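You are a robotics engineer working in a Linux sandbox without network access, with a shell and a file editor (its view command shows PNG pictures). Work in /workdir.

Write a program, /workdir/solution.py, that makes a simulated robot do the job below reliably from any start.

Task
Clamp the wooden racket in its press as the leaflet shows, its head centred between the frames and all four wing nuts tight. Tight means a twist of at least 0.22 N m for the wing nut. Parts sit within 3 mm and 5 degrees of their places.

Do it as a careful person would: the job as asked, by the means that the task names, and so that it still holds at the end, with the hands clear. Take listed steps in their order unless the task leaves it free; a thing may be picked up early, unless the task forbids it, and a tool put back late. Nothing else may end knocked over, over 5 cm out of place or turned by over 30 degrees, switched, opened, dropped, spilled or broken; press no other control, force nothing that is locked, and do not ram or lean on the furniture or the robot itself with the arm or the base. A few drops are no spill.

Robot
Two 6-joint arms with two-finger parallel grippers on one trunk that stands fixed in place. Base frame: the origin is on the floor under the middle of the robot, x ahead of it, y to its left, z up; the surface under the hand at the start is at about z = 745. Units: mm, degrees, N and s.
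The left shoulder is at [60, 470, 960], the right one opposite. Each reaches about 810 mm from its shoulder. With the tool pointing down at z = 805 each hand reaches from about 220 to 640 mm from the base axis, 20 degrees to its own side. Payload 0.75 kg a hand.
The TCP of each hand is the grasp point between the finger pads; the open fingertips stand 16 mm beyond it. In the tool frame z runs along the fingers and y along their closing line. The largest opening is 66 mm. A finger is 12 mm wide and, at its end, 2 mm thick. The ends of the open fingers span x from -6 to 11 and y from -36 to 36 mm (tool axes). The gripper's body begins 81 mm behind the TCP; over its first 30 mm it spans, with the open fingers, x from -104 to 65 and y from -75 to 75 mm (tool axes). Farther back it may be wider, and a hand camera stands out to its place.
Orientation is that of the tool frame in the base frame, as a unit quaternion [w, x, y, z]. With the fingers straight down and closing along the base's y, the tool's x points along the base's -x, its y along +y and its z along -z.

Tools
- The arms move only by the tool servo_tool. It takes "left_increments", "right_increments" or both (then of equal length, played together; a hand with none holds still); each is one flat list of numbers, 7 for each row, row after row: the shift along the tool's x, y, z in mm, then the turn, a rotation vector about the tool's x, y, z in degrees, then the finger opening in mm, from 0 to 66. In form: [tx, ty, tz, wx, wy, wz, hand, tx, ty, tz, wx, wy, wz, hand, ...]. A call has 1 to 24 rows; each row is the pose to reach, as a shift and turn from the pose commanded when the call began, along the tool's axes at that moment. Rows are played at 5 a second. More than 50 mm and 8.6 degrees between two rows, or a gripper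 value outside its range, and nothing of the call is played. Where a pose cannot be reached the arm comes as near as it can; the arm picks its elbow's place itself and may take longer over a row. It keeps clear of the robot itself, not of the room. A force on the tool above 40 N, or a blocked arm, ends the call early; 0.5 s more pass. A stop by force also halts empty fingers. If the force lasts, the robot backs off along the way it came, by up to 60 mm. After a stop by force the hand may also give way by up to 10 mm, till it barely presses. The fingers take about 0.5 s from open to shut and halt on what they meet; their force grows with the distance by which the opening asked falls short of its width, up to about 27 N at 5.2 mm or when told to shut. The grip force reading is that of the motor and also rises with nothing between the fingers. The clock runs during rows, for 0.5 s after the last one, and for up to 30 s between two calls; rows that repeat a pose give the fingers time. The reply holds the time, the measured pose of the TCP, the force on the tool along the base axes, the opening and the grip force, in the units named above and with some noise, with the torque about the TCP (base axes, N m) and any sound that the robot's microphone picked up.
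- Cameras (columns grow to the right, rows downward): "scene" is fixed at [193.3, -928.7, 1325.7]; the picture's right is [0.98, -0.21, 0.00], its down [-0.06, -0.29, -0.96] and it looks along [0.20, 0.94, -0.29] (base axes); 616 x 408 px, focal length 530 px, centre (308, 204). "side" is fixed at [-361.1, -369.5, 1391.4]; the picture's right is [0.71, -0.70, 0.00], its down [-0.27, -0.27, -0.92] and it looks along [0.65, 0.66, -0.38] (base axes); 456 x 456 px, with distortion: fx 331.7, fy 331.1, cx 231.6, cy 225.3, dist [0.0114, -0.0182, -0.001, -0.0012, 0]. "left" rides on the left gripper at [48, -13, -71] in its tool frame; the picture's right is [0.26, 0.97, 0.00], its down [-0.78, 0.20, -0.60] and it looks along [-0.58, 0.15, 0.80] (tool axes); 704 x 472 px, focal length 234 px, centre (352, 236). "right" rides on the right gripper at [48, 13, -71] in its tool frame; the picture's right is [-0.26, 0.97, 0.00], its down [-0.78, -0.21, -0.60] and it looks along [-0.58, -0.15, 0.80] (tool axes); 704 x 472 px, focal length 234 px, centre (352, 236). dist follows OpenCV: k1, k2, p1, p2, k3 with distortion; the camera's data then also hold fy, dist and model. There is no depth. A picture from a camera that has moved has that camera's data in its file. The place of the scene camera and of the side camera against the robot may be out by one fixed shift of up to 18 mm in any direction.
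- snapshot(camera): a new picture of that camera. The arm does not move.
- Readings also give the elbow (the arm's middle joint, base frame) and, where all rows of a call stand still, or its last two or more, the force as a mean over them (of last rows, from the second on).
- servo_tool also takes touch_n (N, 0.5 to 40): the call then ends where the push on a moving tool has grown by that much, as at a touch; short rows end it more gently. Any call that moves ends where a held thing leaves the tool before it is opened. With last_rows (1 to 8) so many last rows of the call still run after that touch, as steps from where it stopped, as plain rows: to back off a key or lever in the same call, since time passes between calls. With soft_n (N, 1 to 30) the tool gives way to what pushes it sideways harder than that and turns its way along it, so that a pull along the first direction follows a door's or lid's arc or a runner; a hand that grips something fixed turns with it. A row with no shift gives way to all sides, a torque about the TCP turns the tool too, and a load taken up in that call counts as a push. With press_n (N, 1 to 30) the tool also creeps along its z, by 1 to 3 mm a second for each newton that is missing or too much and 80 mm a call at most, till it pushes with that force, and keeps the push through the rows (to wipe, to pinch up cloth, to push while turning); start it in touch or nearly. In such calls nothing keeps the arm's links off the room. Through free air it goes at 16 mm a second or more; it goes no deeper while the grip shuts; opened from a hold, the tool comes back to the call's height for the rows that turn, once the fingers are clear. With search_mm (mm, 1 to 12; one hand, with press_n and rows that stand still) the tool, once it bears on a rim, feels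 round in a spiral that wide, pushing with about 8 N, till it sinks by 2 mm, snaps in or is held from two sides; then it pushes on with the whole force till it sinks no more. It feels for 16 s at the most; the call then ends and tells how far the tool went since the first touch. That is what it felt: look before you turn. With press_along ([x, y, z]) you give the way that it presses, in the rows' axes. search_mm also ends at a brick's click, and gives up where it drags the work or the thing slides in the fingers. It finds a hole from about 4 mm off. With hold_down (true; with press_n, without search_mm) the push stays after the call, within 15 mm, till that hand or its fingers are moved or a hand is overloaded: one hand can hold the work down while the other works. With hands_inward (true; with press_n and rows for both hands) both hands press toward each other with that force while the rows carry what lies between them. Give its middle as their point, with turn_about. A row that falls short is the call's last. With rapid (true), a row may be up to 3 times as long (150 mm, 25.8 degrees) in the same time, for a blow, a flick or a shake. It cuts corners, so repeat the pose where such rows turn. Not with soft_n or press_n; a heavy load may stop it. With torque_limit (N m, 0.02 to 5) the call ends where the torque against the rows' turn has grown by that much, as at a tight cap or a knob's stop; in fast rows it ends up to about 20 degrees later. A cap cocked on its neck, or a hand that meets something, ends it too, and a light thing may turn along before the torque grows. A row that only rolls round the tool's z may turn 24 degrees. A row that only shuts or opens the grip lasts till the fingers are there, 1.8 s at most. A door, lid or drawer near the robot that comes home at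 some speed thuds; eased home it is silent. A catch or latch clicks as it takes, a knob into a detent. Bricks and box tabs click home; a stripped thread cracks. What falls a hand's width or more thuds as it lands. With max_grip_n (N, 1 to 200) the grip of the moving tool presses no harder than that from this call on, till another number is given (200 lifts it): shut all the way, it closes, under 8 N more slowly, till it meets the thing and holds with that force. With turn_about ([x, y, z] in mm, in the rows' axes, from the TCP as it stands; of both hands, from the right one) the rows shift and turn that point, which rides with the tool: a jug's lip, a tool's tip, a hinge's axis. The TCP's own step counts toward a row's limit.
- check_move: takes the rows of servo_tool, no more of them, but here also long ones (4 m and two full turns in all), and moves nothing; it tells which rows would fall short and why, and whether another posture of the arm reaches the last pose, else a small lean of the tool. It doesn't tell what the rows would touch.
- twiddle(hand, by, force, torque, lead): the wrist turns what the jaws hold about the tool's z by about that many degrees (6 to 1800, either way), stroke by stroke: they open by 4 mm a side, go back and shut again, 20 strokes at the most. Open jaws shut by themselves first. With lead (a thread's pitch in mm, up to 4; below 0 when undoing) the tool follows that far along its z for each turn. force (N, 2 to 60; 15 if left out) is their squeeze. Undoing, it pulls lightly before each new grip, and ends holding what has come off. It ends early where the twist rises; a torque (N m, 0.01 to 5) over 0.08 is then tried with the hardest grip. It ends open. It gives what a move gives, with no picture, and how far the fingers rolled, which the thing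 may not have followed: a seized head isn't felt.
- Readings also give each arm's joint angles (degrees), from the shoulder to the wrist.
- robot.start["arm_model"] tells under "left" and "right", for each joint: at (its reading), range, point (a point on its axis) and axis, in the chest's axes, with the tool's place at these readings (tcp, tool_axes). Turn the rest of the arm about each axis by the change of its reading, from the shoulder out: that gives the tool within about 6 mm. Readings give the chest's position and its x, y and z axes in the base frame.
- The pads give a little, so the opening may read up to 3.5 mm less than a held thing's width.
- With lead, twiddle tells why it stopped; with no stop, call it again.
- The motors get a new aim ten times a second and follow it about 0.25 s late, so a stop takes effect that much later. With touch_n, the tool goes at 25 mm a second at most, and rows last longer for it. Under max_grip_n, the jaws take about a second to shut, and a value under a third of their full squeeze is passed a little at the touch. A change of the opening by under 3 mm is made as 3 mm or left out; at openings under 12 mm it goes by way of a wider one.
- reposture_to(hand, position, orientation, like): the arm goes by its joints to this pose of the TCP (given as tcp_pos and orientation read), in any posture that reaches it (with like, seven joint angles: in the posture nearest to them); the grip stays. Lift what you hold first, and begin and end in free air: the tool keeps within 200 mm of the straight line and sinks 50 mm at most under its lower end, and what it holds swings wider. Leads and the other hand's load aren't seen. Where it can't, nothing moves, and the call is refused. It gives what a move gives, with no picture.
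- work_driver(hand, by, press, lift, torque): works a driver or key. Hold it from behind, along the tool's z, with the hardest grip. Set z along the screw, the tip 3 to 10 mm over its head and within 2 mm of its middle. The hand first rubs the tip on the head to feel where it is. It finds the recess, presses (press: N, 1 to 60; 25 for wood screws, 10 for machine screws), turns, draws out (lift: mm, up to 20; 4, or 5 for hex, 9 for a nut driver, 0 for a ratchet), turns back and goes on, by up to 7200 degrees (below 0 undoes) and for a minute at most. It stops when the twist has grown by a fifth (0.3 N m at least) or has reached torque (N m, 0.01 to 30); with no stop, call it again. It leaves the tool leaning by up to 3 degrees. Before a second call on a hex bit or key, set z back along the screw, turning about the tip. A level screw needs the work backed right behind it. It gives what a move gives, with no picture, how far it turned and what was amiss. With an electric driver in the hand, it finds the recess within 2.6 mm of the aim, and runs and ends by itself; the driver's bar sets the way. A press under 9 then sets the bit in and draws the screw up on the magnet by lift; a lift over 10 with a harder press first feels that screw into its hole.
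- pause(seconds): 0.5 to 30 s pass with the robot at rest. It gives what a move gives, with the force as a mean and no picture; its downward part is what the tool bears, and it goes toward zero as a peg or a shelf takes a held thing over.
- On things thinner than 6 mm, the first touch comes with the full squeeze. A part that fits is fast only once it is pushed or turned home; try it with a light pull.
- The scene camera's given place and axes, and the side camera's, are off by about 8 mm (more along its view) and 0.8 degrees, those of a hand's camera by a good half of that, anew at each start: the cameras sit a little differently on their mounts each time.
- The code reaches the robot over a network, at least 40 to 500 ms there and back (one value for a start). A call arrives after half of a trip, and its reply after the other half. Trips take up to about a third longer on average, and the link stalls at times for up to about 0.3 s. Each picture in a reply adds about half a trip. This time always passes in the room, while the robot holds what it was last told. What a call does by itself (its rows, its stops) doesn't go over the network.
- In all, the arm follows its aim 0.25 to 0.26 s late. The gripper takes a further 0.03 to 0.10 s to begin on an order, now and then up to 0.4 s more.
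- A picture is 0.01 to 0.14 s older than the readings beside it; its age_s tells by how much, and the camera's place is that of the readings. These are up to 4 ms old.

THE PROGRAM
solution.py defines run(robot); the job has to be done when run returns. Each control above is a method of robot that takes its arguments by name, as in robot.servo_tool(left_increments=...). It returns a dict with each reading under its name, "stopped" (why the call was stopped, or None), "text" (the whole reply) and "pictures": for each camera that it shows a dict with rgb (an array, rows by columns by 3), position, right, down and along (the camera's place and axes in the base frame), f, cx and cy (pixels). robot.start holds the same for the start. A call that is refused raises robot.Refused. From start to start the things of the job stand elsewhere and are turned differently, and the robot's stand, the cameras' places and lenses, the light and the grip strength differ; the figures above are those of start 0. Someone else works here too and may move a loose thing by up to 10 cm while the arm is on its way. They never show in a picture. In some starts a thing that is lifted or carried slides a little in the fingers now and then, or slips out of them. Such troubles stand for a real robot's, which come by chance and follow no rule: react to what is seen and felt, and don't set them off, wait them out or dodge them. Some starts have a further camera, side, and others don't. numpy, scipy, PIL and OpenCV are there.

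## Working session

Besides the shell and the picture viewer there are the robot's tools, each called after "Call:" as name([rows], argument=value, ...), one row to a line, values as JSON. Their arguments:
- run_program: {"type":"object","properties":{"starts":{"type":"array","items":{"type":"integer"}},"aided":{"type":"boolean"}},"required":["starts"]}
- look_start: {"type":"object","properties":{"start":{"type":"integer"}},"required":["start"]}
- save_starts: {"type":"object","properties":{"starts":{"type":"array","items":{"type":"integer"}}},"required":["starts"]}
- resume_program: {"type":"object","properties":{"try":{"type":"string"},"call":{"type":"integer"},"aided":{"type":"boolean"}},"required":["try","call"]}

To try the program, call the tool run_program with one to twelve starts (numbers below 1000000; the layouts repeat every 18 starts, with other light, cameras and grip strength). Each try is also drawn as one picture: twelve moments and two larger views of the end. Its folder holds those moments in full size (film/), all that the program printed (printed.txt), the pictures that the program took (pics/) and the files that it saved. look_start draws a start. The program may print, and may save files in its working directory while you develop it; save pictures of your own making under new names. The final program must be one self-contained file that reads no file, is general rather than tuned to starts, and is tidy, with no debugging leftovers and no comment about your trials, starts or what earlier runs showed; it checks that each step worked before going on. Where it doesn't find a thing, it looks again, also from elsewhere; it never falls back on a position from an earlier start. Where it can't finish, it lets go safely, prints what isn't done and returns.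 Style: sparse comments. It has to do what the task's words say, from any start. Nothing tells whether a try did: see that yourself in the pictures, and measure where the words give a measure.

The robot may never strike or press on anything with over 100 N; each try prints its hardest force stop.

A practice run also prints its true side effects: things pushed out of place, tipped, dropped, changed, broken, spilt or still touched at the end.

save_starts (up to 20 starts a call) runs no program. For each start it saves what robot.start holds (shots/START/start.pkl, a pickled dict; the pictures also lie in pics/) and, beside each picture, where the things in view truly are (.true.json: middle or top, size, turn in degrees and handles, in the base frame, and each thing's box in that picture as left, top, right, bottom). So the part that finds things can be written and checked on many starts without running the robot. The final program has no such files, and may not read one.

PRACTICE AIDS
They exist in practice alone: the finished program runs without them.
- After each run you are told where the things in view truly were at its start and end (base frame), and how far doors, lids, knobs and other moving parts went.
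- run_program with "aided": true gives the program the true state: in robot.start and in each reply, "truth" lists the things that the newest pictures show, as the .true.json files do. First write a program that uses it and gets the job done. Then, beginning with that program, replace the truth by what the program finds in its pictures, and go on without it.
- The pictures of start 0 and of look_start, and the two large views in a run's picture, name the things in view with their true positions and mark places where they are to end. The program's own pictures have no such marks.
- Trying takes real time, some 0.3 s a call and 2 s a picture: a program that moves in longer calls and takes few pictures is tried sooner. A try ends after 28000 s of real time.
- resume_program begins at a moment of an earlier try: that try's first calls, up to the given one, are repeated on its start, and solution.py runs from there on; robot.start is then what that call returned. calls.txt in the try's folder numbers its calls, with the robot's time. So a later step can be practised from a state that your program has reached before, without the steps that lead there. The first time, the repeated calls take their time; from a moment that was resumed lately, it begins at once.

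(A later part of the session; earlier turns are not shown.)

```bash
cd /workdir && cat src/j_job.py
```

```text
class Job:
    def __init__(self, robot):
        self.robot = robot
        self.left, self.right = Arm(robot, "left"), Arm(robot, "right")
        self.bench = Bench()
        self.lost = None

    def use(self, arm):
        """Gets the other arm out of the way."""
        other = self.right if arm is self.left else self.left
        if other.p[1] * np.sign(other.shoulder[1]) < 380:
            park(other)
        return arm

    def survey(self):
        """Calibrates both arms and finds the board and the two frames."""
        left, right, bench = self.left, self.right, self.bench
        board, frame, top = bench.board, bench.frame, bench.top
        acquaint(self.use(right), board, [(300, -110, 0), (300, -280, 0), (280, -40, 30), (380, -200, 0)],
                 np.arange(-40, 41, 4.0))
        by_right = board.place.copy()
        views = acquaint(self.use(left), frame, [(380, 260, 0), (380, 120, 0), (380, 400, 0), (300, 260, 0)],
                         np.arange(-60, 61, 4.0))
        shots = [shot for shot, _ in views]
        top.place = frame.place + [150, 340, 0]
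        for thing in (top, board):
            views += [(self.locate(left, thing), thing)]
            middle = thing.pose()[0]
            shot = view(left, middle, outward(left, middle) + 35, 280, 10)
            views += [(shot, thing)] if shot and thing.track([shot], (12, 6, 3)) else []
        scores = calibrate(left, views, shots, (12, 6, 4, 3))
        dbg("left", left.errors, np.array(scores))  #dbg
        for _ in range(3):
            by_left = board.place.copy()
            self.locate(right, board)
            if norm(board.place - by_right) < 3:
                tie(right, board.place, by_left)
                board.place = by_left
                dbg("places", by_right, board.place, frame.place, top.place)  #dbg
                return
            by_right = board.place.copy()
            self.locate(left, board)
        raise Trouble("the board does not keep still")

    def locate(self, arm, thing):
        """Looks for a thing where it was last, then around there; gives the picture that shows it."""
        self.use(arm)
        arm.grip = WIDE if arm.grip else 0
        middle = thing.pose()[0]
        yaws = thing.place[2] + thing.turns
        for shift, turn, distance in ((0 * X, 0, 310), (0 * X, 50, 380), (110 * Y, -30, 340), (-110 * Y, 30, 340),
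                                      (-110 * X, -60, 340), (110 * X, 0, 340)):
            shot = view(arm, middle + shift, outward(arm, middle) + turn, distance, 6)
            if shot and sight(arm, thing, shot, yaws):
                return shot
        raise Trouble(f"the {thing.name} was not found")

    def find(self, kind):
        """The loose fittings of that kind, the handiest for the left arm first."""
        bench = self.bench

        def places():
            if self.lost is not None:
                yield from [(flat(self.lost) + TABLE * Z, turn) for turn in (0, 70)]
            self.lost = None
            self.locate(self.right, bench.board)
            yield from [(bench.board.to_world([x, 0, 0]), 0) for x in (0, 120)]
            for turn in (60, -60):
                yield from [(bench.board.to_world([x, y, 0]), turn) for x in (110, -10) for y in (70, -70)]
                yield from [(bench.frame.to_world([x, y, 0]), turn) for y in range(-220, 341, 140) for x in (-160, -20, 120)]
        spots = places()
        while not any(isinstance(part, kind) for part in bench.loose):
            p, turn = next(spots, (None, 0))
            if p is None:
                raise Trouble(f"no further {kind.name} was found")
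            arm = self.use(self.left if p[1] > 40 else self.right)
            arm.grip = WIDE
            shot = view(arm, p, outward(arm, p) + turn, 220)
            if shot:
                bench.scan(shot)
        return sorted((part for part in bench.loose if isinstance(part, kind)),
                      key=lambda part: norm(part.p - self.left.shoulder) + 100 * (part.tilt > 10) - 100 * part.score)

    def pick(self, part, plan):
        """Takes a fitting by the grip that `plan` gives for it once it has been seen closely."""
        bench, grip = self.bench, plan(part)
        for _ in range(3):
            arm = self.use(grip.arm)
            arm.grip = grip.opening
            travel(arm, grip.p + 42 * Z, grip.R, CARRY)
            seen = bench.study(type(part), arm.look(), part.p, 12)
            dbg("close", part.name, seen.p, seen.p - part.p, seen.tilt, seen.score, "grip", arm.side, grip.yaw, grip.lean)  #dbg
            bench.loose.remove(part)
            self.lost = part.p
            if seen.score < 0.7 * part.sure:
                raise Trouble(f"the {part.name} is no longer there")
            part, before = seen, grip
            bench.loose.append(part)
            grip = plan(part)
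            if grip is None:
                raise Trouble(f"the {part.name} does not lie as it seemed")
            if grip.arm is arm and norm(vec(grip.R @ before.R.T)) < 20 and norm(grip.p - before.p) < 8:
                break
        arm = self.use(grip.arm)
        arm.grip = grip.opening
        travel(arm, grip.p + 22 * Z, grip.R, CARRY)
        arm.descend(grip.p, grip.R, 1.5, 2.5 if grip.flush else 1.3, free=not grip.flush)
        arm.fingers(0, 3)
        grip.offset = (part.p - arm.p) @ arm.R * [1, 0, 1]
        dbg("shut", arm.p - grip.p, arm.opening)  #dbg
        bench.loose.remove(part)
        if not grip.holding():
            arm.fingers(grip.opening)
        arm.go(grip.p + 42 * Z, grip.R)
        grip.check(arm.look())
        return grip

    def staging(self, part):
        """A grip that lets one of the hands stand a fitting upright where the left hand can take it."""
        bench = self.bench
        spots = bench.spots(part, self.left, self.right)

        def setting(grip):
            axis = grip.part.R[:, 2] * (1 if isinstance(grip.part, Nut) else np.sign(grip.part.R[2, 2] + 1e-6))
            upright = grip.lean + np.degrees(np.arctan2(axis @ heading(grip.yaw), axis[2]))
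            lean = np.clip(upright, -32, 47)
            for spot in spots if abs(upright - lean) < 19 else ():
                p = spot + Z * (grip.held(spot, downward(0, lean)).depth() + 0.8)
                R = stance(bench, grip, p, lean, outward(grip.arm, p))
                if R is not None:
                    return p, R
            return None
        leans = range(0, 37, 6) if part.tilt < 10 else (-32, -25, -16, -8, 0, 8, 18, 30, 42)
        for arm in (self.right, self.left) if part.p[1] < 60 else (self.left, self.right):
            for grip in grips(bench, arm, part, leans):
                grip.setting = setting(grip)
                if grip.setting:
                    return grip
        return None

    def restage(self, part):
        bench, grip = self.bench, self.pick(part, self.staging)
        arm, (p, R) = grip.arm, grip.setting
        dbg("restage", part.name, p, vec(R @ DOWN.T))  #dbg
        travel(arm, grip.tool(p, R) + 25 * Z, R, CARRY)
        if not grip.holding():
            raise Trouble(f"the {part.name} slipped out")
        arm.descend(grip.tool(p, R), R, 1.5, 1.5, free=False)
        arm.fingers(grip.width + 12)
        arm.go(arm.p + 40 * Z)
        bench.loose.append(bench.study(type(part), arm.look(), p, 12))
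        dbg("staged", bench.loose[-1].p - p, bench.loose[-1].tilt, bench.loose[-1].score)  #dbg

    def fetch(self, kind, k, seat):
        """Gets a fitting into the left hand, upright, in a grip that suits stud `k`."""
        left, bench = self.left, self.bench
        p = bench.stud(k, seat + kind.height / 2 + DROP)
        leans = [lean for lean in ([0] if kind is Nut else range(0, 40, 3))
                 if stance(bench, Grip(left, kind(p), p[2] - 8, 0, lean), p, lean, outward(left, p), 75) is not None]
        if not leans:
            raise Trouble("a stud is out of reach")
        leans = [lean for lean in leans if lean <= max(leans[0] + 6, 27)]

        def plan(part):
            return next(grips(bench, left, part, leans), None) if part.tilt < 10 else None
        for _ in range(5):
            parts = self.find(kind)
            part = next(filter(plan, parts), None)
            if part:
                return self.pick(part, plan)
            part = next(filter(self.staging, parts), None)
            if part:
                self.restage(part)
            else:
                bench.loose = [other for other in bench.loose if other not in parts]
        raise Trouble(f"no {kind.name} could be taken")

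    def watch(self, shot):
        """Keeps track of the studded frame; tells whether it is still about where it was."""
        frame = self.bench.frame
        if frame.track([shot], (10, 5, 3), (5, 5, 0.7)):
            return True
        self.locate(self.left, frame)
        return False

    def onto(self, grip, k, seat):
        """Brings the held fitting over stud `k` and a little way down it; gives the tool's axes."""
        left, bench, half = self.left, self.bench, grip.part.height / 2
        ring = [2.2 * heading(a) for a in range(0, 360, 60)] + [4.2 * heading(a) for a in range(30, 390, 45)]
        for shifts in [[0 * X]] * 3 + [ring[:3], ring[3:6], ring[6:10], ring[10:]]:
            stud = bench.stud(k, seat + half + DROP)
            R = stance(bench, grip, stud, grip.lean, self.facing(grip, k), 60)
            if R is None:
                raise Trouble("a stud is out of reach")
            travel(left, grip.tool(bench.stud(k) + Z * (half + 30), R), R, CARRY)
            shot = left.look()
            grip.check(shot)
            if not self.watch(shot):
                continue
            for shift in shifts:
                p = grip.tool(bench.stud(k) + Z * half, R) + rot(Z * bearing(-R[:, 0])) @ shift
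                left.descend(p + 3 * Z, R, 0.8, 2.0)
                miss = left.p - p
                left.go(p - 8 * Z, R, 3, free=False)
                dbg("onto", grip.part.name, k, shift, miss, left.p - p)  #dbg
                if left.p[2] < p[2] - 3.8:
                    return R
        raise Trouble(f"the {grip.part.name} does not go onto its stud")

    def facing(self, grip, k):
        return outward(self.left, self.bench.stud(k))

    def seated(self, kind, k, seat, shot):
        """Whether a picture shows such a fitting down on stud `k`."""
        p = self.bench.stud(k, seat + kind.height / 2)
        seen = kind(p).fitted(shot, 4)
        dbg("seated", kind.name, k, seen.p - p, seen.score)  #dbg
        return seen.score > 0.6 * kind.sure and norm(seen.p - p) < 4

    def slip_on(self, kind, k, seat):
        """Puts a spacer or a washer on stud `k`, to lie at the height `seat`."""
        left, bench = self.left, self.bench
        grip = self.fetch(kind, k, seat)
        self.lost = bench.stud(k)
        R = self.onto(grip, k, seat)
        p = grip.tool(bench.stud(k, seat + kind.height / 2 + DROP), R)
        left.go(flat(left.p) + Z * p[2], R, 5, free=False)
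        left.fingers(grip.width + 14)
        left.go(p + 50 * Z, R)
        shot = left.look()
        self.watch(shot)
        if not self.seated(kind, k, seat, shot):
            raise Trouble(f"a {kind.name} is not on its stud")
        self.lost = None

    def inspect(self, things, yaws, distance=250):
        """Measures things that lie together, from several sides; looks for them if they have gone."""
        left, middle = self.left, things[0].pose()[0]
        left.grip = WIDE
        shots = [view(left, middle, outward(left, middle) + yaw, distance) for yaw in yaws]
        shots = [shot for shot in shots if shot]
        for thing in things:
            if not (shots and thing.track(shots, (12, 6, 3))):
                self.locate(left, thing)
        return shots

    def shaft_clasp(self):
        """A hold on the racket's shaft that reaches both where it lies and the press."""
        racket, frame = self.bench.racket, self.bench.frame
        for pitch, roll in sorted(((a, b) for a in range(0, 39, 3) for b in (0, 7, 14)), key=lambda ab: ab[0] + 3 * ab[1]):
            clasp = Clasp(self.left, racket, np.array([0, -156, 5.35]), rot(-Y * roll) @ downward(-90, pitch), 7.0, 4.2 - roll / 10)
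            if clasp.suits(racket.pose(), frame.pose()):
                return clasp
        raise Trouble("the racket is out of reach")

    def off_centre(self):
        """How far the racket's head is from the frame's middle, and how far it is turned."""
        racket, frame = self.bench.racket, self.bench.frame
        return norm((racket.place - frame.place)[:2]), abs(wrap(racket.place[2] - frame.place[2]))

    def lay_racket(self):
        left, racket, frame = self.left, self.bench.racket, self.bench.frame
        if racket.place is None:
            racket.place = frame.place + [-150, 320, 0]
        self.inspect([frame], [0], 290)
        self.locate(left, racket)
        if self.off_centre()[0] < 20:
            racket.z = frame.z + Frame.THICK
            return
        self.inspect([racket], [-60], 200)
        clasp = self.shaft_clasp()
        clasp.take()
        clasp.bring(racket.place, TABLE + 62, 12, free=False)
        clasp.check()
        clasp.bring(frame.place, TABLE + 62, 22)
        left.look()  #dbg
        racket.place = clasp.place()
        clasp.check()
        racket.z = frame.z + Frame.THICK
        clasp.bring(frame.place, racket.z + 12, 10)
        clasp.bring(frame.place, racket.z + 0.5, 4, free=False)
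        clasp.release()

    def centre_racket(self):
        racket, frame = self.bench.racket, self.bench.frame
        for round_ in range(7):
            reckoned = racket.place.copy()
            self.inspect([racket, frame], [-70, 70])
            bias = np.clip(racket.place - reckoned, -3, 3)
            off, turned = self.off_centre()
            dbg("racket", racket.place - frame.place, bias)  #dbg
            if off < 1.0 + 0.15 * round_ and turned < 1.5:
                return
            if off > 25:
                raise Trouble("the racket is not in the frame")
            clasp = self.shaft_clasp()
            clasp.take()
            clasp.slide(frame.place - bias * [1, 1, 0], racket.z + 1.5)
            clasp.release()
        raise Trouble("the racket's head is not centred")

    def bar_clasp(self, *poses):
        for lean in range(0, 39, 3):
            clasp = Clasp(self.left, self.bench.top, np.array([0, 0, 21.0]), downward(0, lean), 25.0, 7.0 - lean / 15)
            if clasp.suits(*poses):
                return clasp
        raise Trouble("the top frame is out of reach")

    def lay_top(self):
        left, top, frame = self.left, self.bench.top, self.bench.frame
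        self.locate(left, top)
        self.inspect([top], [0], 230)
        clasp = self.bar_clasp(top.pose(), frame.pose())
        clasp.take()
        left.look()  #dbg
        clear = frame.z + Frame.STUD_TOP
        clasp.bring(top.place, clear + 18, 10, free=False)
        clasp.check()
        clasp.bring(frame.place + [0, max(top.place[1] - frame.place[1] - 60, 0), 0], clear + 18)
        clasp.bring(frame.place, clear + 18)
        left.look()  #dbg
        top.place = clasp.place()
        clasp.check()
        shifts = [(0, 0, 0)] * 2 + [(2.2 * x, 2.2 * y, 0) for x, y, _ in circle(1, 0, 6)] + [(0, 0, 1), (0, 0, -1)]
        for shift in shifts:
            place = frame.place + shift
            left.descend(*clasp.tool(np.r_[place[:2], clear + 4], rot(Z * place[2])), 0.8, 2)
            dbg("top over", clasp.place() - frame.place)  #dbg
            clasp.bring(place, clear - 9, 3, free=False)
            sunk = clear - (left.p - left.R @ clasp.axes.T @ clasp.offset)[2]
            dbg("top", shift, sunk, vec(left.R @ clasp.axes.T))  #dbg
            left.look()  #dbg
            if sunk > 5.5:
                break
        else:
            raise Trouble("the top frame does not go onto the studs")
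        top.z = frame.z + STACK - Frame.THICK
        clasp.bring(clasp.place(), top.z + 1, 4, free=False)
        dbg("top down", (left.p - left.R @ clasp.axes.T @ clasp.offset)[2] - top.z, vec(left.R @ clasp.axes.T))  #dbg
        clasp.release()
        frame.covered = True
        self.inspect([top, frame], [-50, 50], 290)
        dbg("top on", top.place - frame.place)  #dbg

    def shift_press(self, place):
        """Slides the press over the table by the top frame's bar."""
        top, frame, racket = self.bench.top, self.bench.frame, self.bench.racket
        for _ in range(3):
            way = place - frame.place
            if norm(way[:2]) < 2 and abs(way[2]) < 1.5:
                return
            clasp = self.bar_clasp(top.pose(), top.pose(top.place + way))
            clasp.take()
            before = top.place.copy()
            clasp.slide(before + way, top.z - 1.5, 1.0, 4)
            clasp.release()
            frame.place, racket.place = frame.place + top.place - before, racket.place + top.place - before
            self.inspect([top, frame], [-50, 50], 290)
            dbg("press", frame.place - place, top.place - frame.place)  #dbg

    def handy_place(self):
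        """A near place for the press at which the upright hand reaches every stud and the handle clears the board."""
        bench = self.bench
        studs = flat(bench.frame.to_world(Frame.STUDS) - self.left.shoulder)
        spare = bench.frame.place[0] - 30 - bench.board.to_world(bench.board.skyline())[:, 0].max()
        shifts = [np.array([-x, y, 0.0]) for x in range(0, int(max(spare, 0)) + 1, 5) for y in range(0, 300, 10)]
        return bench.frame.place + min(shifts, key=lambda s: norm(s) + 12 * max(norm(studs + s).max() - 570, 0))

    def let_go(self):
        for arm in (self.left, self.right):
            if arm.grip == 0 and arm.opening > 3:
                arm.move(flat(arm.p) + Z * (self.bench.support(arm.tip) + TIP + 6), step=8, free=False, touch_n=12)
            if arm.grip == 0:
                arm.fingers(min(arm.opening + 20, WIDE))
            if arm.p[2] < CARRY - 10:
                above = flat(arm.p) + Z * CARRY
                arm.move(above, leaned(arm, above, arm.R))

    def attempt(self, step, *arguments, tries=5):
        for left_over in range(tries - 1, -1, -1):
            try:
                return step(*arguments)
            except Trouble as trouble:
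                dbg("TROUBLE", step.__name__, trouble)  #dbg
                self.let_go()
                if not left_over:
                    raise
```

```bash
cd /workdir && cat src/d_survey.py src/e_bench.py src/f_hand.py src/dbg.py
```

```text
SAFE = 860.0
CARRY = 838.0
DROP = 9.0
STACK = 28.7


def outward(arm, p):
    return bearing(p - arm.shoulder)


def leaned(arm, p, R, limit=36):
    """The given tool axes, leaned away from the shoulder as little as reach demands."""
    axis = np.cross(unit(flat(p - arm.shoulder)), Z)
    for lean in range(0, limit + 1, 4):
        if arm.joints(p, rot(axis * lean) @ R) is not None:
            return rot(axis * lean) @ R
    return R


def travel(arm, p, R, height=SAFE, step=36.0):
    """Up, across and down."""
    p = np.asarray(p, float)
    if norm(flat(p - arm.p)) > 40 or norm(vec(R @ arm.R.T)) > 25:
        if arm.p[2] < height - 8:
            above = flat(arm.p) + Z * height
            arm.go(above, leaned(arm, above, arm.R), step, hold=0)
        if p[2] < height - 8:
            above = flat(p) + Z * height
            arm.go(above, leaned(arm, above, R), step, hold=0)
    arm.go(p, R, step)


def park(arm):
    side = np.sign(arm.shoulder[1])
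    travel(arm, [330, side * 400, 980], downward(0))


def view(arm, target, yaw, distance, lean=0.0, roll=0.0):
    """Takes a picture with the target clear of the fingers; None if the arm cannot get there."""
    eye = np.array([48, -13 * np.sign(arm.shoulder[1]), -71])
    axis = np.cross(unit(flat(target - arm.shoulder)), Z)
    for extra in range(0, 45, 5):
        R = rot(axis * extra) @ downward(yaw, lean) @ rot(X * roll)
        p = target - R @ (eye + distance * unit([-0.27, -eye[1] / 200, 1]))
        if p[0] > 215 and p[2] > TABLE + 55 and arm.joints(p, R) is not None:
            travel(arm, p, R)
            return arm.look()
    return None


def sight(arm, thing, shot, yaws):
    """Places a thing from one picture of a calibrated arm; tells whether it shows there."""
    known = thing.place
    for place in thing.candidates([shot], yaws):
        thing.place = place
        if thing.track([shot], (14, 8, 4, 3), (15, 15, 5)) and thing.confirmed(shot):
            return True
    thing.place = known
    return False


def teach(arm, thing, first, place):
    """Calibrates an arm on views of a thing; gives the views if they agree."""
    thing.place = place
    arm.correct(np.zeros(24))
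    middle = thing.pose()[0]
    ahead = outward(arm, middle)
    shots = [first]
    for yaw, distance, lean, roll, opening in ((0, 290, 0, 0, 66), (70, 270, -8, 8, 66), (35, 230, 10, -12, 44),
                                               (-35, 300, 14, 10, 30), (-75, 260, -6, -8, 66), (0, 220, -10, 0, 66)):
        arm.grip = opening
        shot = view(arm, middle, ahead + yaw, distance, lean, roll)
        shots += [shot] if shot else []
    views = [(shot, thing) for shot in shots]
    calibrate(arm, [], shots, (16, 9, 5))
    for count in range(1, len(views) + 1):
        calibrate(arm, views[:count], shots[:4], (22, 12, 6) if count < 4 else (10, 5))
    scores = calibrate(arm, views, shots)
    dbg("teach", arm.side, thing.place, arm.errors, np.array(scores))  #dbg
    agree = len(views) > 4 and np.median(scores[:len(views)]) > 0.7 and np.median(scores[len(views):]) > 0.7
    return views if agree and thing.confirmed(shots[1]) else None


def acquaint(arm, thing, spots, yaws):
    """Looks over the table from one spot after another, and calibrates the arm on the thing once it shows."""
    for x, y, yaw in spots:
        arm.grip = WIDE
        arm.correct(np.zeros(24))
        travel(arm, [x, y, 1000], downward(yaw))
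        shot = arm.look()
        for place in thing.candidates([shot], yaws):
            thing.place = place
            views = thing.confirmed(shot) and teach(arm, thing, shot, place)
            if views:
                return views
    raise Trouble(f"the {thing.name} was not found")


def tie(arm, seen, place):
    """Shifts and turns an arm's coordinates so that what it saw at `seen` lies at `place`."""
    turn, errors = rot(Z * (place[2] - seen[2])), arm.errors.copy()
    errors[18:20] += (flat(place - arm.shoulder) - turn @ flat(seen - arm.shoulder))[:2]
    errors[21:24] = vec(turn @ rot(errors[21:24]))
    arm.correct(errors)


def room(cloud, p, R, opening):
    """The least gap between the points and the gripper, as it stands open and as it shuts."""
    x, y, z = ((cloud - p) @ R).T
    up = TIP - z
    fingers = np.max([-up, -1.3 - 0.37 * up - x, x - 8.3 - 0.17 * up, np.abs(y) - opening / 2 - 2 - 0.5 * up], 0)
    body = np.max([80 - up, -108 - x, x - 70, np.abs(y) - 78], 0)
    return min(fingers.min(initial=6.0), body.min(initial=6.0))


class Bench:
    """What lies where on the table."""
    STAND = np.concatenate([box(1, 800, z) + 175 * X for z in (770, 800, 835)])

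    def __init__(self):
        self.board, self.frame, self.top, self.racket = Board(), Frame(), TopFrame(), Racket()
        self.loose = []

    def flats(self):
        return [thing for thing in (self.board, self.frame, self.top, self.racket) if thing.place is not None]

    def support(self, p):
        """Height of the surface that a fitting would lie on here."""
        levels = [(thing.z, thing.level(thing.to_local(p))) for thing in self.flats()]
        return max([TABLE] + [z + level for z, level in levels if level])

    def obstacles(self, floor, but=None):
        cloud = np.concatenate([thing.to_world(thing.skyline()) for thing in self.flats() if thing is not but]
                               + [part.points() for part in self.loose if part is not but] + [self.STAND])
        return cloud[cloud[:, 2] > floor + 2]

    def stud(self, k, z=Frame.STUD_TOP):
        return self.frame.to_world(Frame.STUDS[k] + Z * z)

    def study(self, kind, shot, p, reach):
        """The fitting of that kind near `p` that best explains a picture."""
        def fit(level, R, near, reach):
            part = kind(near, R)
            part.p = shot.ground(shot.project(near), level + part.depth())
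            part = part.fitted(shot, reach)
            part.score -= kind.seldom_tipped * part.tilt / 90 + 0.15 * (self.support(part.p) != level)
            return part.score, level, part
        levels = {self.support(p + 9 * heading(a) * r) for a in range(0, 360, 60) for r in (0.5, 1.2)}
        _, level, best = max((fit(level, R, p, reach) for level in levels for R in kind.attitudes), key=lambda f: f[0])
        for turn in (8, 4) if kind is Nut or best.tilt > 10 else ():
            others = [fit(level, rot(Z * way * turn) @ best.R, best.p, 2)[2] for way in (1, -1)]
            best = max([best] + others, key=lambda part: part.score)
        return best

    def scan(self, shot):
        """Brings the list of loose fittings up to date with a picture."""
        def in_view(p):
            around = shot.project(p + circle(14, 0, 8))
            return norm(p - shot.c) < 340 and unit(shot.c - p)[2] > 0.7 and shot.sees(around).all()
        self.loose = [part for part in self.loose if not in_view(part.p)]
        for kind in (Spacer, Nut, Washer):
            found = [self.study(kind, shot, p, 8) for p in kind.glimpses(shot) if in_view(p) and self.in_bounds(p)]
            for part in sorted(found, key=lambda part: -part.score):
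                taken = [other.p for other in self.loose] + [self.stud(k) for k in range(4)]
                if part.score > kind.sure and norm(flat(part.p - taken)).min() > 14:
                    self.loose.append(part)
        dbg("scan", *[f"{p.name[:3]}{np.round(p.p).astype(int)}/{p.tilt:.0f}:{p.score:.2f}" for p in self.loose])  #dbg

    def in_bounds(self, p):
        return p[0] > 190 and p[1] > self.board.place[1] - 190

    def spots(self, part, left, right):
        """Free places where both hands can get at a fitting, the best first."""
        if isinstance(part, Washer):
            others = [other.p for other in self.loose if other is not part] + [np.zeros(3)]
            spots = [self.board.to_world([0, y, Board.RAIL]) for y in range(84, -1, -14)]
            return [p for p in spots if norm(flat(p - others)).min() > 36]
        spots, cloud = [], self.obstacles(TABLE, part)
        for x in range(260, 401, 15):
            for y in range(-75, 121, 15):
                p = np.array([x, y, 0.0])
                p[2] = self.support(p)
                if x < self.board.place[0] - 75 or any(self.support(q) != p[2] for q in p + circle(22, 0, 8)):
                    continue
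                space = norm(flat(cloud[cloud[:, 2] > p[2] + 2] - p)).min()
                far = max(norm(flat(p - left.shoulder)), norm(flat(p - right.shoulder)) - 25)
                if space > 30:
                    spots.append((max(far, 545) - 2 * min(space, 48) + 0.01 * far, p))
        return [p for _, p in sorted(spots, key=lambda spot: spot[0])[:8]]


class Grip:
    """A way to hold a fitting: `offset` is its middle in the tool frame."""

    def __init__(self, arm, part, floor, yaw, lean):
        contact, self.width, bite, _ = part.pinch()
        self.arm, self.part, self.yaw, self.lean = arm, part, yaw, lean
        self.opening = self.width + 20
        self.R = downward(yaw, lean)
        self.flush = contact[2] - floor < 3
        lowest = floor + (-1.2 if self.flush else 1.2) + 4.8 * abs(np.sin(np.radians(lean)))
        self.p = contact - self.R @ [part.pad_x, 0, TIP - min(bite, (lowest - contact[2]) / self.R[2, 2])]
        self.offset, self.axes = (part.p - self.p) @ self.R, self.R.T @ part.R

    def held(self, p, R):
        return type(self.part)(p + R @ self.offset, R @ self.axes)

    def holding(self):
        return -4.0 < self.arm.opening - self.width < 1.5

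    def tool(self, p, R):
        """Where the TCP is when the fitting's middle is at `p`."""
        return p - R @ self.offset

    def check(self, shot):
        """Finds how the fitting sits in the fingers now."""
        if not self.holding():
            raise Trouble(f"the {self.part.name} is not in the fingers")
        p, R = shot.tool()
        expected = self.held(p, R)
        seen = expected.fitted(shot, 6, unit(expected.p - shot.c))
        dbg("held", self.part.name, self.arm.opening, seen.score, (seen.p - p) @ R - self.offset)  #dbg
        if seen.score > 0.15:
            self.offset = (seen.p - p) @ R * [1, 0, 1]


def grips(bench, arm, part, leans):
    """Grips that the arm can make without touching anything else, the easiest first."""
    floor = bench.support(part.p)
    floor -= (Board.RAIL - Board.TOP) * (floor == TABLE + Board.RAIL)
    cloud = bench.obstacles(floor, part)
    cloud = cloud[norm(flat(cloud - part.p)) < 260]
    options = []
    for yaw in part.pinch()[3]:
        for lean in leans:
            grip = Grip(arm, part, floor, yaw, lean)
            gap, grip.opening = max((room(cloud, grip.p, grip.R, grip.opening - less) - less / 8, grip.opening - less)
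                                    for less in (0, 11))
            aside = abs(wrap(yaw - outward(arm, part.p)))
            if gap > -1.5:
                options.append((abs(lean) - 5 * min(gap, 4) + 0.03 * aside, grip))
    return (grip for _, grip in sorted(options, key=lambda option: option[0]) if arm.reaches(grip.p, grip.R))


def stance(bench, grip, p, lean, yaw, above=40):
    """Tool axes, with a heading near `yaw`, to bring a held fitting's middle to `p`."""
    cloud = bench.obstacles(p[2] - grip.part.height / 2 - 8 * isinstance(grip.part, Washer), grip.part)
    cloud = cloud[norm(flat(cloud - p)) > 3]
    for turn in sorted(range(-165, 181, 15), key=abs):
        R = downward(yaw + turn, lean)
        at = grip.tool(p, R)
        if norm(at - 200 * R[:, 2] - grip.arm.shoulder) < 596 and room(cloud, at, R, grip.width + 12) > 1.5:
            if grip.arm.reaches(at, R, above):
                return R
    return None


class Clasp:
    """A hold on a flat thing: `offset` and `axes` are the tool's pose in the thing's own frame."""

    def __init__(self, arm, thing, contact, axes, width, bite):
        self.arm, self.thing, self.axes, self.width = arm, thing, axes, width
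        self.offset = contact - axes @ [PAD_X, 0, TIP - bite]

    def tool(self, p, R):
        return p + R @ self.offset, R @ self.axes

    def suits(self, *poses):
        return all(self.arm.reaches(*self.tool(*pose), 70) for pose in poses)

    def place(self):
        """Where the thing is by the arm's own reckoning."""
        R = self.arm.R @ self.axes.T
        return np.r_[(self.arm.p - R @ self.offset)[:2], bearing(R[:, 0])]

    def check(self):
        if not -3.0 < self.arm.opening - self.width < 2.0:
            raise Trouble(f"the {self.thing.name} is not in the fingers")

    def take(self):
        arm, (p, R) = self.arm, self.tool(*self.thing.pose())
        arm.grip = self.width + 22
        travel(arm, p + 30 * Z, R)
        arm.descend(p, R, 1.2, 1.2)
        if arm.p[2] > p[2] + 3:
            raise Trouble(f"something is in the way of the {self.thing.name}")
        slip, across = self.thing.to_local(arm.p) - self.offset, self.axes[:, 1]
        arm.fingers(0, 3)
        self.offset = self.offset + slip - across * (slip @ across)
        dbg("clasp", self.thing.name, slip, arm.opening, self.place() - self.thing.place)  #dbg
        self.check()

    def bring(self, place, z, step=20.0, **options):
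        self.arm.go(*self.tool(np.r_[place[:2], z], rot(Z * place[2])), step, **options)

    def slide(self, place, z, within=0.7, tries=5):
        """Pushes the thing along to `place`, aiming beyond it by what the arm falls short."""
        aim = np.array(place, float)
        for _ in range(tries):
            self.bring(aim, z, 8, free=False)
            miss = place - self.place()
            dbg("slide", miss)  #dbg
            if norm(miss[:2]) < within and abs(miss[2]) < 1:
                break
            aim += 0.7 * np.clip(miss, -8, 8)

    def release(self):
        self.thing.place = self.place()
        self.arm.fingers(self.width + 22)
        self.arm.go(self.arm.p + 45 * Z)


import pickle, os, time, traceback
np.set_printoptions(precision=2, suppress=True, linewidth=220)
LOG = []
VERBOSE = True
CALLS = [0]
def fmt(a):
    if isinstance(a, (float, np.floating)): return "%.2f" % a
    if isinstance(a, (list, tuple)): return "(" + " ".join(fmt(b) for b in a) + ")"
    return str(a)
def dbg(*a):
    if not os.getcwd().startswith("/workdir/runs"):
        return print(*[fmt(x) for x in a]) if VERBOSE else None
    with open("dbg.txt", "a") as f: print("[%d]" % CALLS[0], *[fmt(x) for x in a], file=f)
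def dbg_call(arm, batch, before):
    LOG.append(dict(kind="call", n=CALLS[0], side=arm.side, cmd=batch[-1], q=arm.q, p=arm.p, R=arm.R, rows=len(batch), lag=arm.lag.copy(),
                    reply={k: v for k, v in arm.reply.items() if k not in ("pictures", "text") and (k.startswith(arm.side) or k in ("clock", "stopped"))}))
def dbg_learn(arm, way, surprise):
    full = np.zeros(6); full[way != 0] = surprise
    LOG[-1].update(way=way, surprise=full, miss=-arm.chain.jacobian(arm.q) @ full)
def dbg_shot(shot):
    shot.n = CALLS[0]
    LOG.append(dict(kind="shot", n=CALLS[0], side=shot.arm.side, d={k: v for k, v in shot.__dict__.items() if k not in ("arm", "rgb", "clear")},
                    errors=shot.arm.errors.copy(), cast=shot.arm.cast, mounts=list(shot.arm.mounts)))
def dbg_save():
    pickle.dump(LOG, open("log.pkl", "wb"))
class Counting:
    def __init__(self, robot): self.robot, self.start, self.Refused = robot, robot.start, robot.Refused
    def __getattr__(self, name):
        def call(**k):
            CALLS[0] += 1
            r = getattr(self.robot, name)(**k)
            for line in r["text"].split("\n"):
                if not line.startswith(("left", "right", "clock", "chest", "taken")): dbg("TEXT", name, line[:300])
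            return r
        return call
def checkpoint(job, name=""):
    robot = job.robot
    job.robot = job.left.robot = job.right.robot = None
    for arm in (job.left, job.right): arm.reply = {k: v for k, v in arm.reply.items() if k != "pictures"}
    import io
    class P(pickle.Pickler):
        def persistent_id(self, o):
            if isinstance(o, type) and o.__module__ == Arm.__module__: return o.__name__
    with open("state_%d.pkl" % CALLS[0], "wb") as f: P(f).dump(job)
    job.robot = job.left.robot = job.right.robot = robot
    dbg("CHECKPOINT", name, "clock", max(job.left.reply["clock"], job.right.reply["clock"]), "cpu", time.process_time())
def restore(robot, path):
    class U(pickle.Unpickler):
        def persistent_load(self, name): return globals()[name]
    job = U(open(path, "rb")).load()
    job.robot = job.left.robot = job.right.robot = robot
    CALLS[0] = int(path.split("_")[-1][:-4])
    return job
```

```bash
cd /workdir && cat src/b_shot.py
```

```text
class Shot:
    """A picture from a hand camera, with the camera's true pose."""

    def __init__(self, arm, picture):
        self.arm, self.opening = arm, arm.opening
        self.rgb = cv2.GaussianBlur(picture["rgb"].astype(np.float32), (0, 0), 0.7)
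        self.size = np.array(self.rgb.shape[1::-1])
        self.f, self.centre = picture["f"], np.array([picture["cx"], picture["cy"]]) - 0.5
        self.told = (np.array(picture["position"], float),
                     np.array([picture["right"], picture["down"], picture["along"]], float).T)
        if len(arm.mounts) < 12:
            arm.mounts.append(np.c_[arm.told[1].T @ (self.told[0] - arm.told[0]), arm.told[1].T @ self.told[1]])
        self.links, self.loads = arm.chain.links(arm.q)[:2], arm.chain.loads(arm.q)
        self.update()
        if arm.cast is None:
            arm.cast = self.table_colour()
        self.rgb /= arm.cast

    def update(self):
        self.c, self.C = self.camera(self.arm.errors)
        self.clear = self.beside_fingers()

    def camera(self, errors):
        c, C = self.told
        c, C = c + C @ errors[12:15], C @ rot(errors[15:18])
        for axis, point, angle in list(zip(*self.links, errors[:6] + errors[6:12] * self.loads))[::-1]:
            turn = rot(axis * angle)
            c, C = point + turn @ (c - point), turn @ C
        turn, pivot = rot(errors[21:24]), self.links[1][1]
        return pivot + turn @ (c - pivot) + errors[18:21], turn @ C

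    def mount(self, errors=None):
        """The camera's pose in the tool frame."""
        errors = self.arm.errors if errors is None else errors
        nominal = np.mean(self.arm.mounts, 0)
        return nominal[:, 0] + nominal[:, 1:] @ errors[12:15], nominal[:, 1:] @ rot(errors[15:18])

    def tool(self):
        c, C = self.mount()
        R = self.C @ C.T
        return self.c - R @ c, R

    def project(self, points, camera=None):
        c, C = camera or (self.c, self.C)
        local = (points - c) @ C
        return local[..., :2] / np.maximum(local[..., 2:], 1e-3) * self.f + self.centre

    def ground(self, pixels, z):
        rays = np.concatenate([(pixels - self.centre) / self.f, np.ones_like(pixels[..., :1])], -1) @ self.C.T
        return self.c + rays * ((z - self.c[2]) / np.minimum(rays[..., 2:], -1e-3))

    def sample(self, image, pixels):
        uv = np.clip(pixels, -9, 4000).astype(np.float32).reshape(len(pixels), -1, 2)
        return cv2.remap(image, uv, None, cv2.INTER_LINEAR).reshape(pixels.shape[:-1] + image.shape[2:])

    def sees(self, pixels):
        return self.sample(self.clear, pixels) > 0.99

    def beside_fingers(self):
        mask = np.ones(self.rgb.shape[:2], np.float32)
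        for side in (1, -1):
            corners = np.array([[-21, 5.5, -38], [-1.4, 0, TIP], [8.3, 0, TIP], [8.3, 2, TIP], [13, 12, -7]])
            uv = self.project((corners + [0, self.opening / 2, 0]) * [1, side, 1], self.mount())
            rim = uv[0] + (uv[0] - uv[1]) * 3
            outline = [rim, *uv, uv[-1] + [side * 900, -60], [uv[-1][0] + side * 900, rim[1]]]
            cv2.fillPoly(mask, [np.int32(outline)], 0)
        return cv2.erode(mask, np.ones((5, 5) if self.arm.errors.any() else (25, 25)))

    def table_colour(self):
        pixels = np.mgrid[:self.size[0]:4, :self.size[1]:4].reshape(2, -1).T.astype(float)
        at = self.ground(pixels, TABLE)
        near = (norm(flat(at - self.c)) < 400) & (at[:, 0] > 250) & self.sees(pixels)
        colours = self.sample(self.rgb, pixels[near])
        colour = np.median(colours[colours[:, 2] > np.percentile(colours[:, 2], 55)], 0)
        return colour / 175

    def edges(self, outline, reach, kind, camera=None):
        """Where the picture shows each point of an outline (points, tangents, outward normals)."""
        points, tangents, normals = outline
        uv = self.project(points, camera)
        across = unit((self.project(points + tangents, camera) - uv) @ [[0, -1], [1, 0]])
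        across *= np.sign(((self.project(points + normals, camera) - uv) * across).sum(1))[:, None]
        steps = np.arange(-reach - 4, reach + 4.1, 0.5)
        profile = self.sample(self.rgb, uv[:, None] + across[:, None] * steps[:, None])
        signal, plausible = kind(profile, profile[:, 2:-14] + 4, profile[:, 14:-2] + 4)
        slope = gaussian_filter1d(signal, 1.4, axis=1, order=1)[:, 8:-8] * 2
        each = np.arange(len(uv))
        best = np.clip((slope * plausible).argmax(1), 1, slope.shape[1] - 2)
        a, b, c = (slope[each, best + k] for k in (-1, 0, 1))
        found = uv + across * (steps[8 + best] + 0.25 * (a - c) / np.minimum(a - 2 * b + c, -1e-6))[:, None]
        shown = self.sees(found) if camera is None else True
        shown &= ((found > 5) & (found < self.size - 6)).all(1)
        good = shown & plausible[each, best] & (b > 5) & (b >= np.maximum(a, c))
        return found, across, good, shown


def redness(rgb):
    return np.log(rgb[..., 0] / rgb[..., 1])


def warmth(rgb):
    return np.log(rgb[..., 0] / rgb[..., 2])


def wood_edge(profile, inside, outside):
    return profile[..., 2], (warmth(inside) > warmth(outside) + 0.15) & (redness(inside) > 0.1)


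def felt_edge(profile, inside, outside):
    return profile[..., 0], (redness(inside) < -0.15) & (warmth(outside) > 0.1)


def rim_edge(profile, inside, outside):
    return profile[..., 2] - profile[..., 1], Racket.coloured(inside)


def finger_edge(profile, inside, outside):
    return profile[..., 0], inside.max(-1) < 0.5 * outside.max(-1)


def segment(a, b, normal, count):
    a, b = np.array(a, float), np.array(b, float)
    points = a + np.linspace(0, 1, count)[:, None] * (b - a)
    return np.stack([points, np.tile(unit(b - a), (count, 1)), np.tile(normal, (count, 1))])


def box(a, b, z):
    """Points along a rectangle."""
    corners = np.array([[a, b, z], [-a, b, z], [-a, -b, z], [a, -b, z]])
    return np.concatenate([np.linspace(p, q, int(norm(p - q) / 4) + 2) for p, q in zip(corners, np.roll(corners, 1, 0))])


def finger_outline(opening, eye):
    lines = []
    for side in (1, -1):
        def on(*point):
            return (np.array(point) + [0, opening / 2, 0]) * [1, side, 1]
        lines.append(segment(on(-2.43, 0.27, 13.1), on(-14.12, 3.57, -18.9), [-1, -side / 2, 0], 24))
        lines.append(segment(on(8.92, 3.21, 13.1), on(12.15, 10.32, -2.9), [1, side / 2, 0], 16))
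        if opening / 2 - eye[1] * side > 15:
            lines.append(segment(on(0.5, 0, TIP), on(6.5, 0, TIP), [0, -side, 1], 8))
    return np.concatenate(lines, 1)


def placed(outline, p, R):
    turned = outline @ R.T
    turned[0] += p
    return turned


class Flat:
    """A flat thing of known outline; `place` is its x, y and yaw."""
    turns = np.arange(-44, 45, 4.0)

    def __init__(self, place=None, z=TABLE):
        self.place, self.z = place, z

    def pose(self, place=None):
        x, y, yaw = self.place if place is None else place
        return np.array([x, y, self.z]), rot(Z * yaw)

    def to_world(self, points):
        p, R = self.pose()
        return np.asarray(points, float) @ R.T + p

    def to_local(self, points):
        p, R = self.pose()
        return (points - p) @ R

    def match(self, shot, reach):
        """Edge points that this thing shows in a picture, and the share of those expected."""
        outline = self.outline(self.to_local(shot.c))
        found, across, good, shown = shot.edges(placed(outline, *self.pose()), reach, self.edge)
        return (outline[0][good], found[good], across[good]), good.sum() / max(shown.sum(), 1)

    def misfit(self, shot, match, place=None, camera=None):
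        p, R = self.pose(place)
        points, found, across = match
        return ((shot.project(points @ R.T + p, camera) - found) * across).sum(1) + self.halo

    def track(self, shots, reaches=(10, 5, 3), spread=(8, 8, 3)):
        """Refines the place from pictures; tells whether they bear it out."""
        start = self.place.copy()
        for reach in reaches:
            matches = [self.match(shot, reach) for shot in shots]
            if sum(len(m[0]) for m, _ in matches) < 25:
                self.place = start
                return False

            def residuals(place):
                return np.concatenate([self.misfit(s, m, place) for s, (m, _) in zip(shots, matches)])
            self.place, doubt = refine(residuals, self.place, spread, max(0.5, reach / 5), 3, start)
        share = np.mean(np.abs(residuals(self.place)) < 1.2) * np.mean([share for _, share in matches])
        dbg("track", type(self).__name__, self.place, self.place - start, share, doubt)  #dbg
        if share < 0.5:
            self.place = start
        return share >= 0.5

    def confirmed(self, shot):
        return True

    def candidates(self, shots, yaws):
        """Likely places, best first, from matching the thing's plan against a map of the table."""
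        cell, corner = 4.0, np.array([0.0, -620.0])
        grid = np.dstack([*(np.mgrid[:260, :410] * cell + corner[:, None, None]), np.full((260, 410), self.z + 9)])
        evidence, weight = np.zeros((2, 260, 410), np.float32)
        for shot in shots:
            uv = shot.project(grid)
            seen = shot.sees(uv) * (300 / norm(grid - shot.c)) ** 6
            evidence += seen * np.where(self.coloured(shot.sample(shot.rgb, uv) + 4), 1, -1)
            weight += seen
        evidence = evidence / (weight + 1e-3)
        plan = np.dstack([*(np.mgrid[-45:46, -45:46] * cell), np.zeros((91, 91))])
        scores = []
        for yaw in yaws:
            inside = self.covers(plan @ rot(Z * yaw)).astype(np.uint8)
            around = cv2.dilate(inside, np.ones((9, 9))) - inside
            template = np.float32(inside / inside.sum() - 0.7 * around / around.sum())
            scores.append(cv2.filter2D(evidence, -1, template, borderType=cv2.BORDER_CONSTANT) / 1.7)
        scores, found = np.array(scores), []
        while len(found) < 3 and scores.max() > 0.3:
            k, i, j = np.unravel_index(scores.argmax(), scores.shape)
            found.append(np.array([*grid[i, j, :2], yaws[k]]))
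            dbg("candidate", type(self).__name__, found[-1], scores.max())  #dbg
            scores[:, norm(grid - grid[i, j]) < 170] = 0
        return found


class Board(Flat):
    name = "fittings board"
    HALF = np.array([95.0, 112.5])
    FELT = np.array([89.4, 107.0])
    TOP = 9.0
    RAIL = 17.0
    edge = staticmethod(felt_edge)
    halo = -0.1

    def outline(self, eye):
        a, b = self.FELT
        sides = [segment([s * a, 4 - b, self.TOP], [s * a, b - 4, self.TOP], X * s, 50) for s in (1, -1)]
        ends = [segment([4 - a, s * b, self.TOP], [a - 4, s * b, self.TOP], Y * s, 42) for s in (1, -1)]
        return np.concatenate(sides + ends, 1)

    def covers(self, points):
        return (np.abs(points[..., :2]) < self.FELT).all(-1)

    def level(self, point):
        x, y = np.abs(point[:2])
        return self.RAIL if x < 5.5 and y < 101 else self.TOP if x < self.HALF[0] and y < self.HALF[1] else None

    def skyline(self):
        return np.concatenate([box(*self.HALF, self.TOP), box(*self.HALF, 4), box(5, 100, self.RAIL), box(5, 100, 13)])

    @staticmethod
    def coloured(rgb):
        return (redness(rgb) < -0.2) & (rgb[..., 1] > 1.08 * rgb[..., 2])


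class Frame(Flat):
    """The studded frame. Its y axis points to the wide end."""
    name = "studded frame"
    STUDS = np.array([[98.0, 118, 0], [-98, 118, 0], [77, -118, 0], [-77, -118, 0]])
    THICK = 9.0
    STUD_TOP = 46.0
    covered = False
    edge = staticmethod(wood_edge)
    halo = -0.1

    @staticmethod
    def middle(y):
        return 87.5 + y * 21 / 236

    def sides(self):
        mid = self.middle
        yield [-110, 133], [110, 133], Y
        yield [-89, -133], [89, -133], -Y
        yield [-78, 103], [78, 103], -Y
        yield [-60, -103], [60, -103], Y
        for s in (1, -1):
            yield [s * 113, 106], [s * 113, 130], X * s
            yield [s * 92, -106], [s * 92, -130], X * s
            for out in (1, -1):
                yield [s * (mid(-99) + 15.06 * out), -99], [s * (mid(99) + 15.06 * out), 99], unit([s, -0.089, 0]) * out

    def outline(self, eye):
        lines = []
        for a, b, normal in self.sides():
            facing = (eye[:2] - a) @ normal[:2] / eye[2]
            z = 0.2 if facing > 0 else self.THICK - 0.3
            if facing > 0.12 or not self.covered:
                lines.append(segment([*a, z], [*b, z], normal, int(norm(np.subtract(a, b)) / 4) + 2))
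        return np.concatenate(lines, 1)

    def covers(self, points):
        x, y = np.abs(points[..., 0]), points[..., 1]
        return (np.abs(y) < 133) & (x < self.middle(y) + 15) & ((np.abs(y) > 103) | (x > self.middle(y) - 15))

    def level(self, point):
        return self.THICK if self.covers(point) else None

    def rails(self):
        return np.concatenate([np.linspace([*a, self.THICK], [*b, self.THICK], 40) for a, b, _ in self.sides()])

    def skyline(self):
        return np.concatenate([self.rails()] + [self.STUDS + Z * z for z in range(16, 47, 5)])

    @staticmethod
    def coloured(rgb):
        return (redness(rgb) > 0.17) & (warmth(rgb) > 0.25)

    def barred(self, shot):
        """Whether wood runs across the frame's opening."""
        grid = np.dstack([*np.meshgrid(np.linspace(-45, 45, 10), np.linspace(-36, 36, 25)), np.full((25, 10), 20.0)])
        uv = shot.project(self.to_world(grid))
        seen = shot.sees(uv)
        wood = self.coloured(shot.sample(shot.rgb, uv) + 4) & seen
        return (wood.sum(1) / np.maximum(seen.sum(1), 4)).max() > 0.7

    def confirmed(self, shot):
        return self.barred(shot) == self.covered


class TopFrame(Frame):
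    name = "top frame"
    BAR = np.array([98.0, 12.5, 28.0])
    turns = np.arange(-180, 180, 4.0)

    def level(self, point):
        return self.BAR[2] if (np.abs(point[:2]) < self.BAR[:2]).all() else super().level(point)

    def skyline(self):
        return np.concatenate([self.rails(), box(*self.BAR), box(*self.BAR - 9 * Z)])

    def confirmed(self, shot):
        return self.barred(shot)


class Racket(Flat):
    """Its origin is the middle of the head's underside, its y axis points away from the handle."""
    name = "racket"
    TUBE = np.array([3.83, 5.35])
    edge = staticmethod(rim_edge)
    halo = 0.0

    @staticmethod
    def radius(a):
        """From the head's middle to the middle of its rim, at an angle from the tip."""
        oval = 1 / np.hypot(np.sin(a) / 96.87, np.cos(a) / 124.84)
        return (oval + np.sin(2 * a) ** 2 * (3.33 + 2.42 * np.cos(a) + 1.75 * np.cos(2 * a))
                + 0.53 * np.sin(a) ** 2 * np.cos(a))

    def rim(self, a):
        return np.c_[self.radius(a) * np.sin(a), self.radius(a) * np.cos(a), np.full(len(a), self.TUBE[1])]

    def pose(self, place=None):
        """Lying on the table, it is tipped by its thick handle."""
        p, R = super().pose(place)
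        return (p + 0.9 * Z, R @ rot(-0.72 * X)) if self.z == TABLE else (p, R)

    def outline(self, eye):
        a = np.radians(np.arange(-146, 147, 2.5))
        rim = self.rim(a)
        tangents = unit(self.rim(a + 0.01) - self.rim(a - 0.01))
        lines = []
        for side in (1, -1):
            normals = side * unit(np.cross(tangents, rim - eye))
            stretched = normals * self.TUBE[[0, 0, 1]]
            lines.append(np.stack([rim + unit(stretched) * self.TUBE[[0, 0, 1]], tangents, normals]))
        return np.concatenate(lines, 1)

    def covers(self, points):
        return np.abs(norm(points[..., :2]) - self.radius(np.arctan2(points[..., 0], points[..., 1]))) < 4.5

    def level(self, point):
        return 6.0 if norm(point[:2]) < self.radius(np.arctan2(point[0], point[1])) else None

    def skyline(self):
        return np.concatenate([self.rim(np.radians(np.arange(0, 360, 2))) + 5 * Z, box(3, 110, 9) - 235 * Y,
                               box(15, 90, 8) - 450 * Y, box(8, 90, 20) - 450 * Y])

    @staticmethod
    def coloured(rgb):
        return (np.abs(redness(rgb) - 0.27) < 0.16) & (warmth(rgb) > 0.4)


def calibrate(arm, views, finger_shots, reaches=(8, 4, 3)):
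    """Finds the arm's errors from (shot, thing) views and its own fingers."""
    things = list(dict.fromkeys(thing for _, thing in views))
    sigma = np.r_[0.01, 1, 1, 3, 3, 4, [0.12] * 6, [4] * 3, [0.5] * 3, 0.01, 0.01, 3, 0.6, 0.6, 0.01,
                  [30, 30, 10] * len(things)]
    for reach in reaches:
        for shot in [shot for shot, _ in views] + finger_shots:
            shot.update()
        matches = [thing.match(shot, reach)[0] for shot, thing in views]
        tips = []
        for shot in finger_shots:
            outline = finger_outline(shot.opening, shot.mount()[0])
            found, across, good, _ = shot.edges(outline, reach, finger_edge, shot.mount())
            tips.append((shot, outline[0][good], found[good], across[good]))

        def misfits(x):
            places = dict(zip(things, x[24:].reshape(-1, 3)))
            return ([thing.misfit(shot, match, places[thing], shot.camera(x))
                     for (shot, thing), match in zip(views, matches)]
                    + [((shot.project(points, shot.mount(x)) - found) * across).sum(1)
                       for shot, points, found, across in tips])
        start = np.concatenate([np.zeros(24)] + [thing.place for thing in things])
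        x, _ = refine(lambda x: np.concatenate(misfits(x)), np.r_[arm.errors, start[24:]], sigma,
                      max(0.5, reach / 5), 3, start)
        arm.correct(x[:24])
        for thing, place in zip(things, x[24:].reshape(-1, 3)):
            thing.place = place
    for shot in [shot for shot, _ in views] + finger_shots:
        shot.update()
    return [int((np.abs(r) < 0.8).sum()) / max(len(r), 30) for r in misfits(x)]
```

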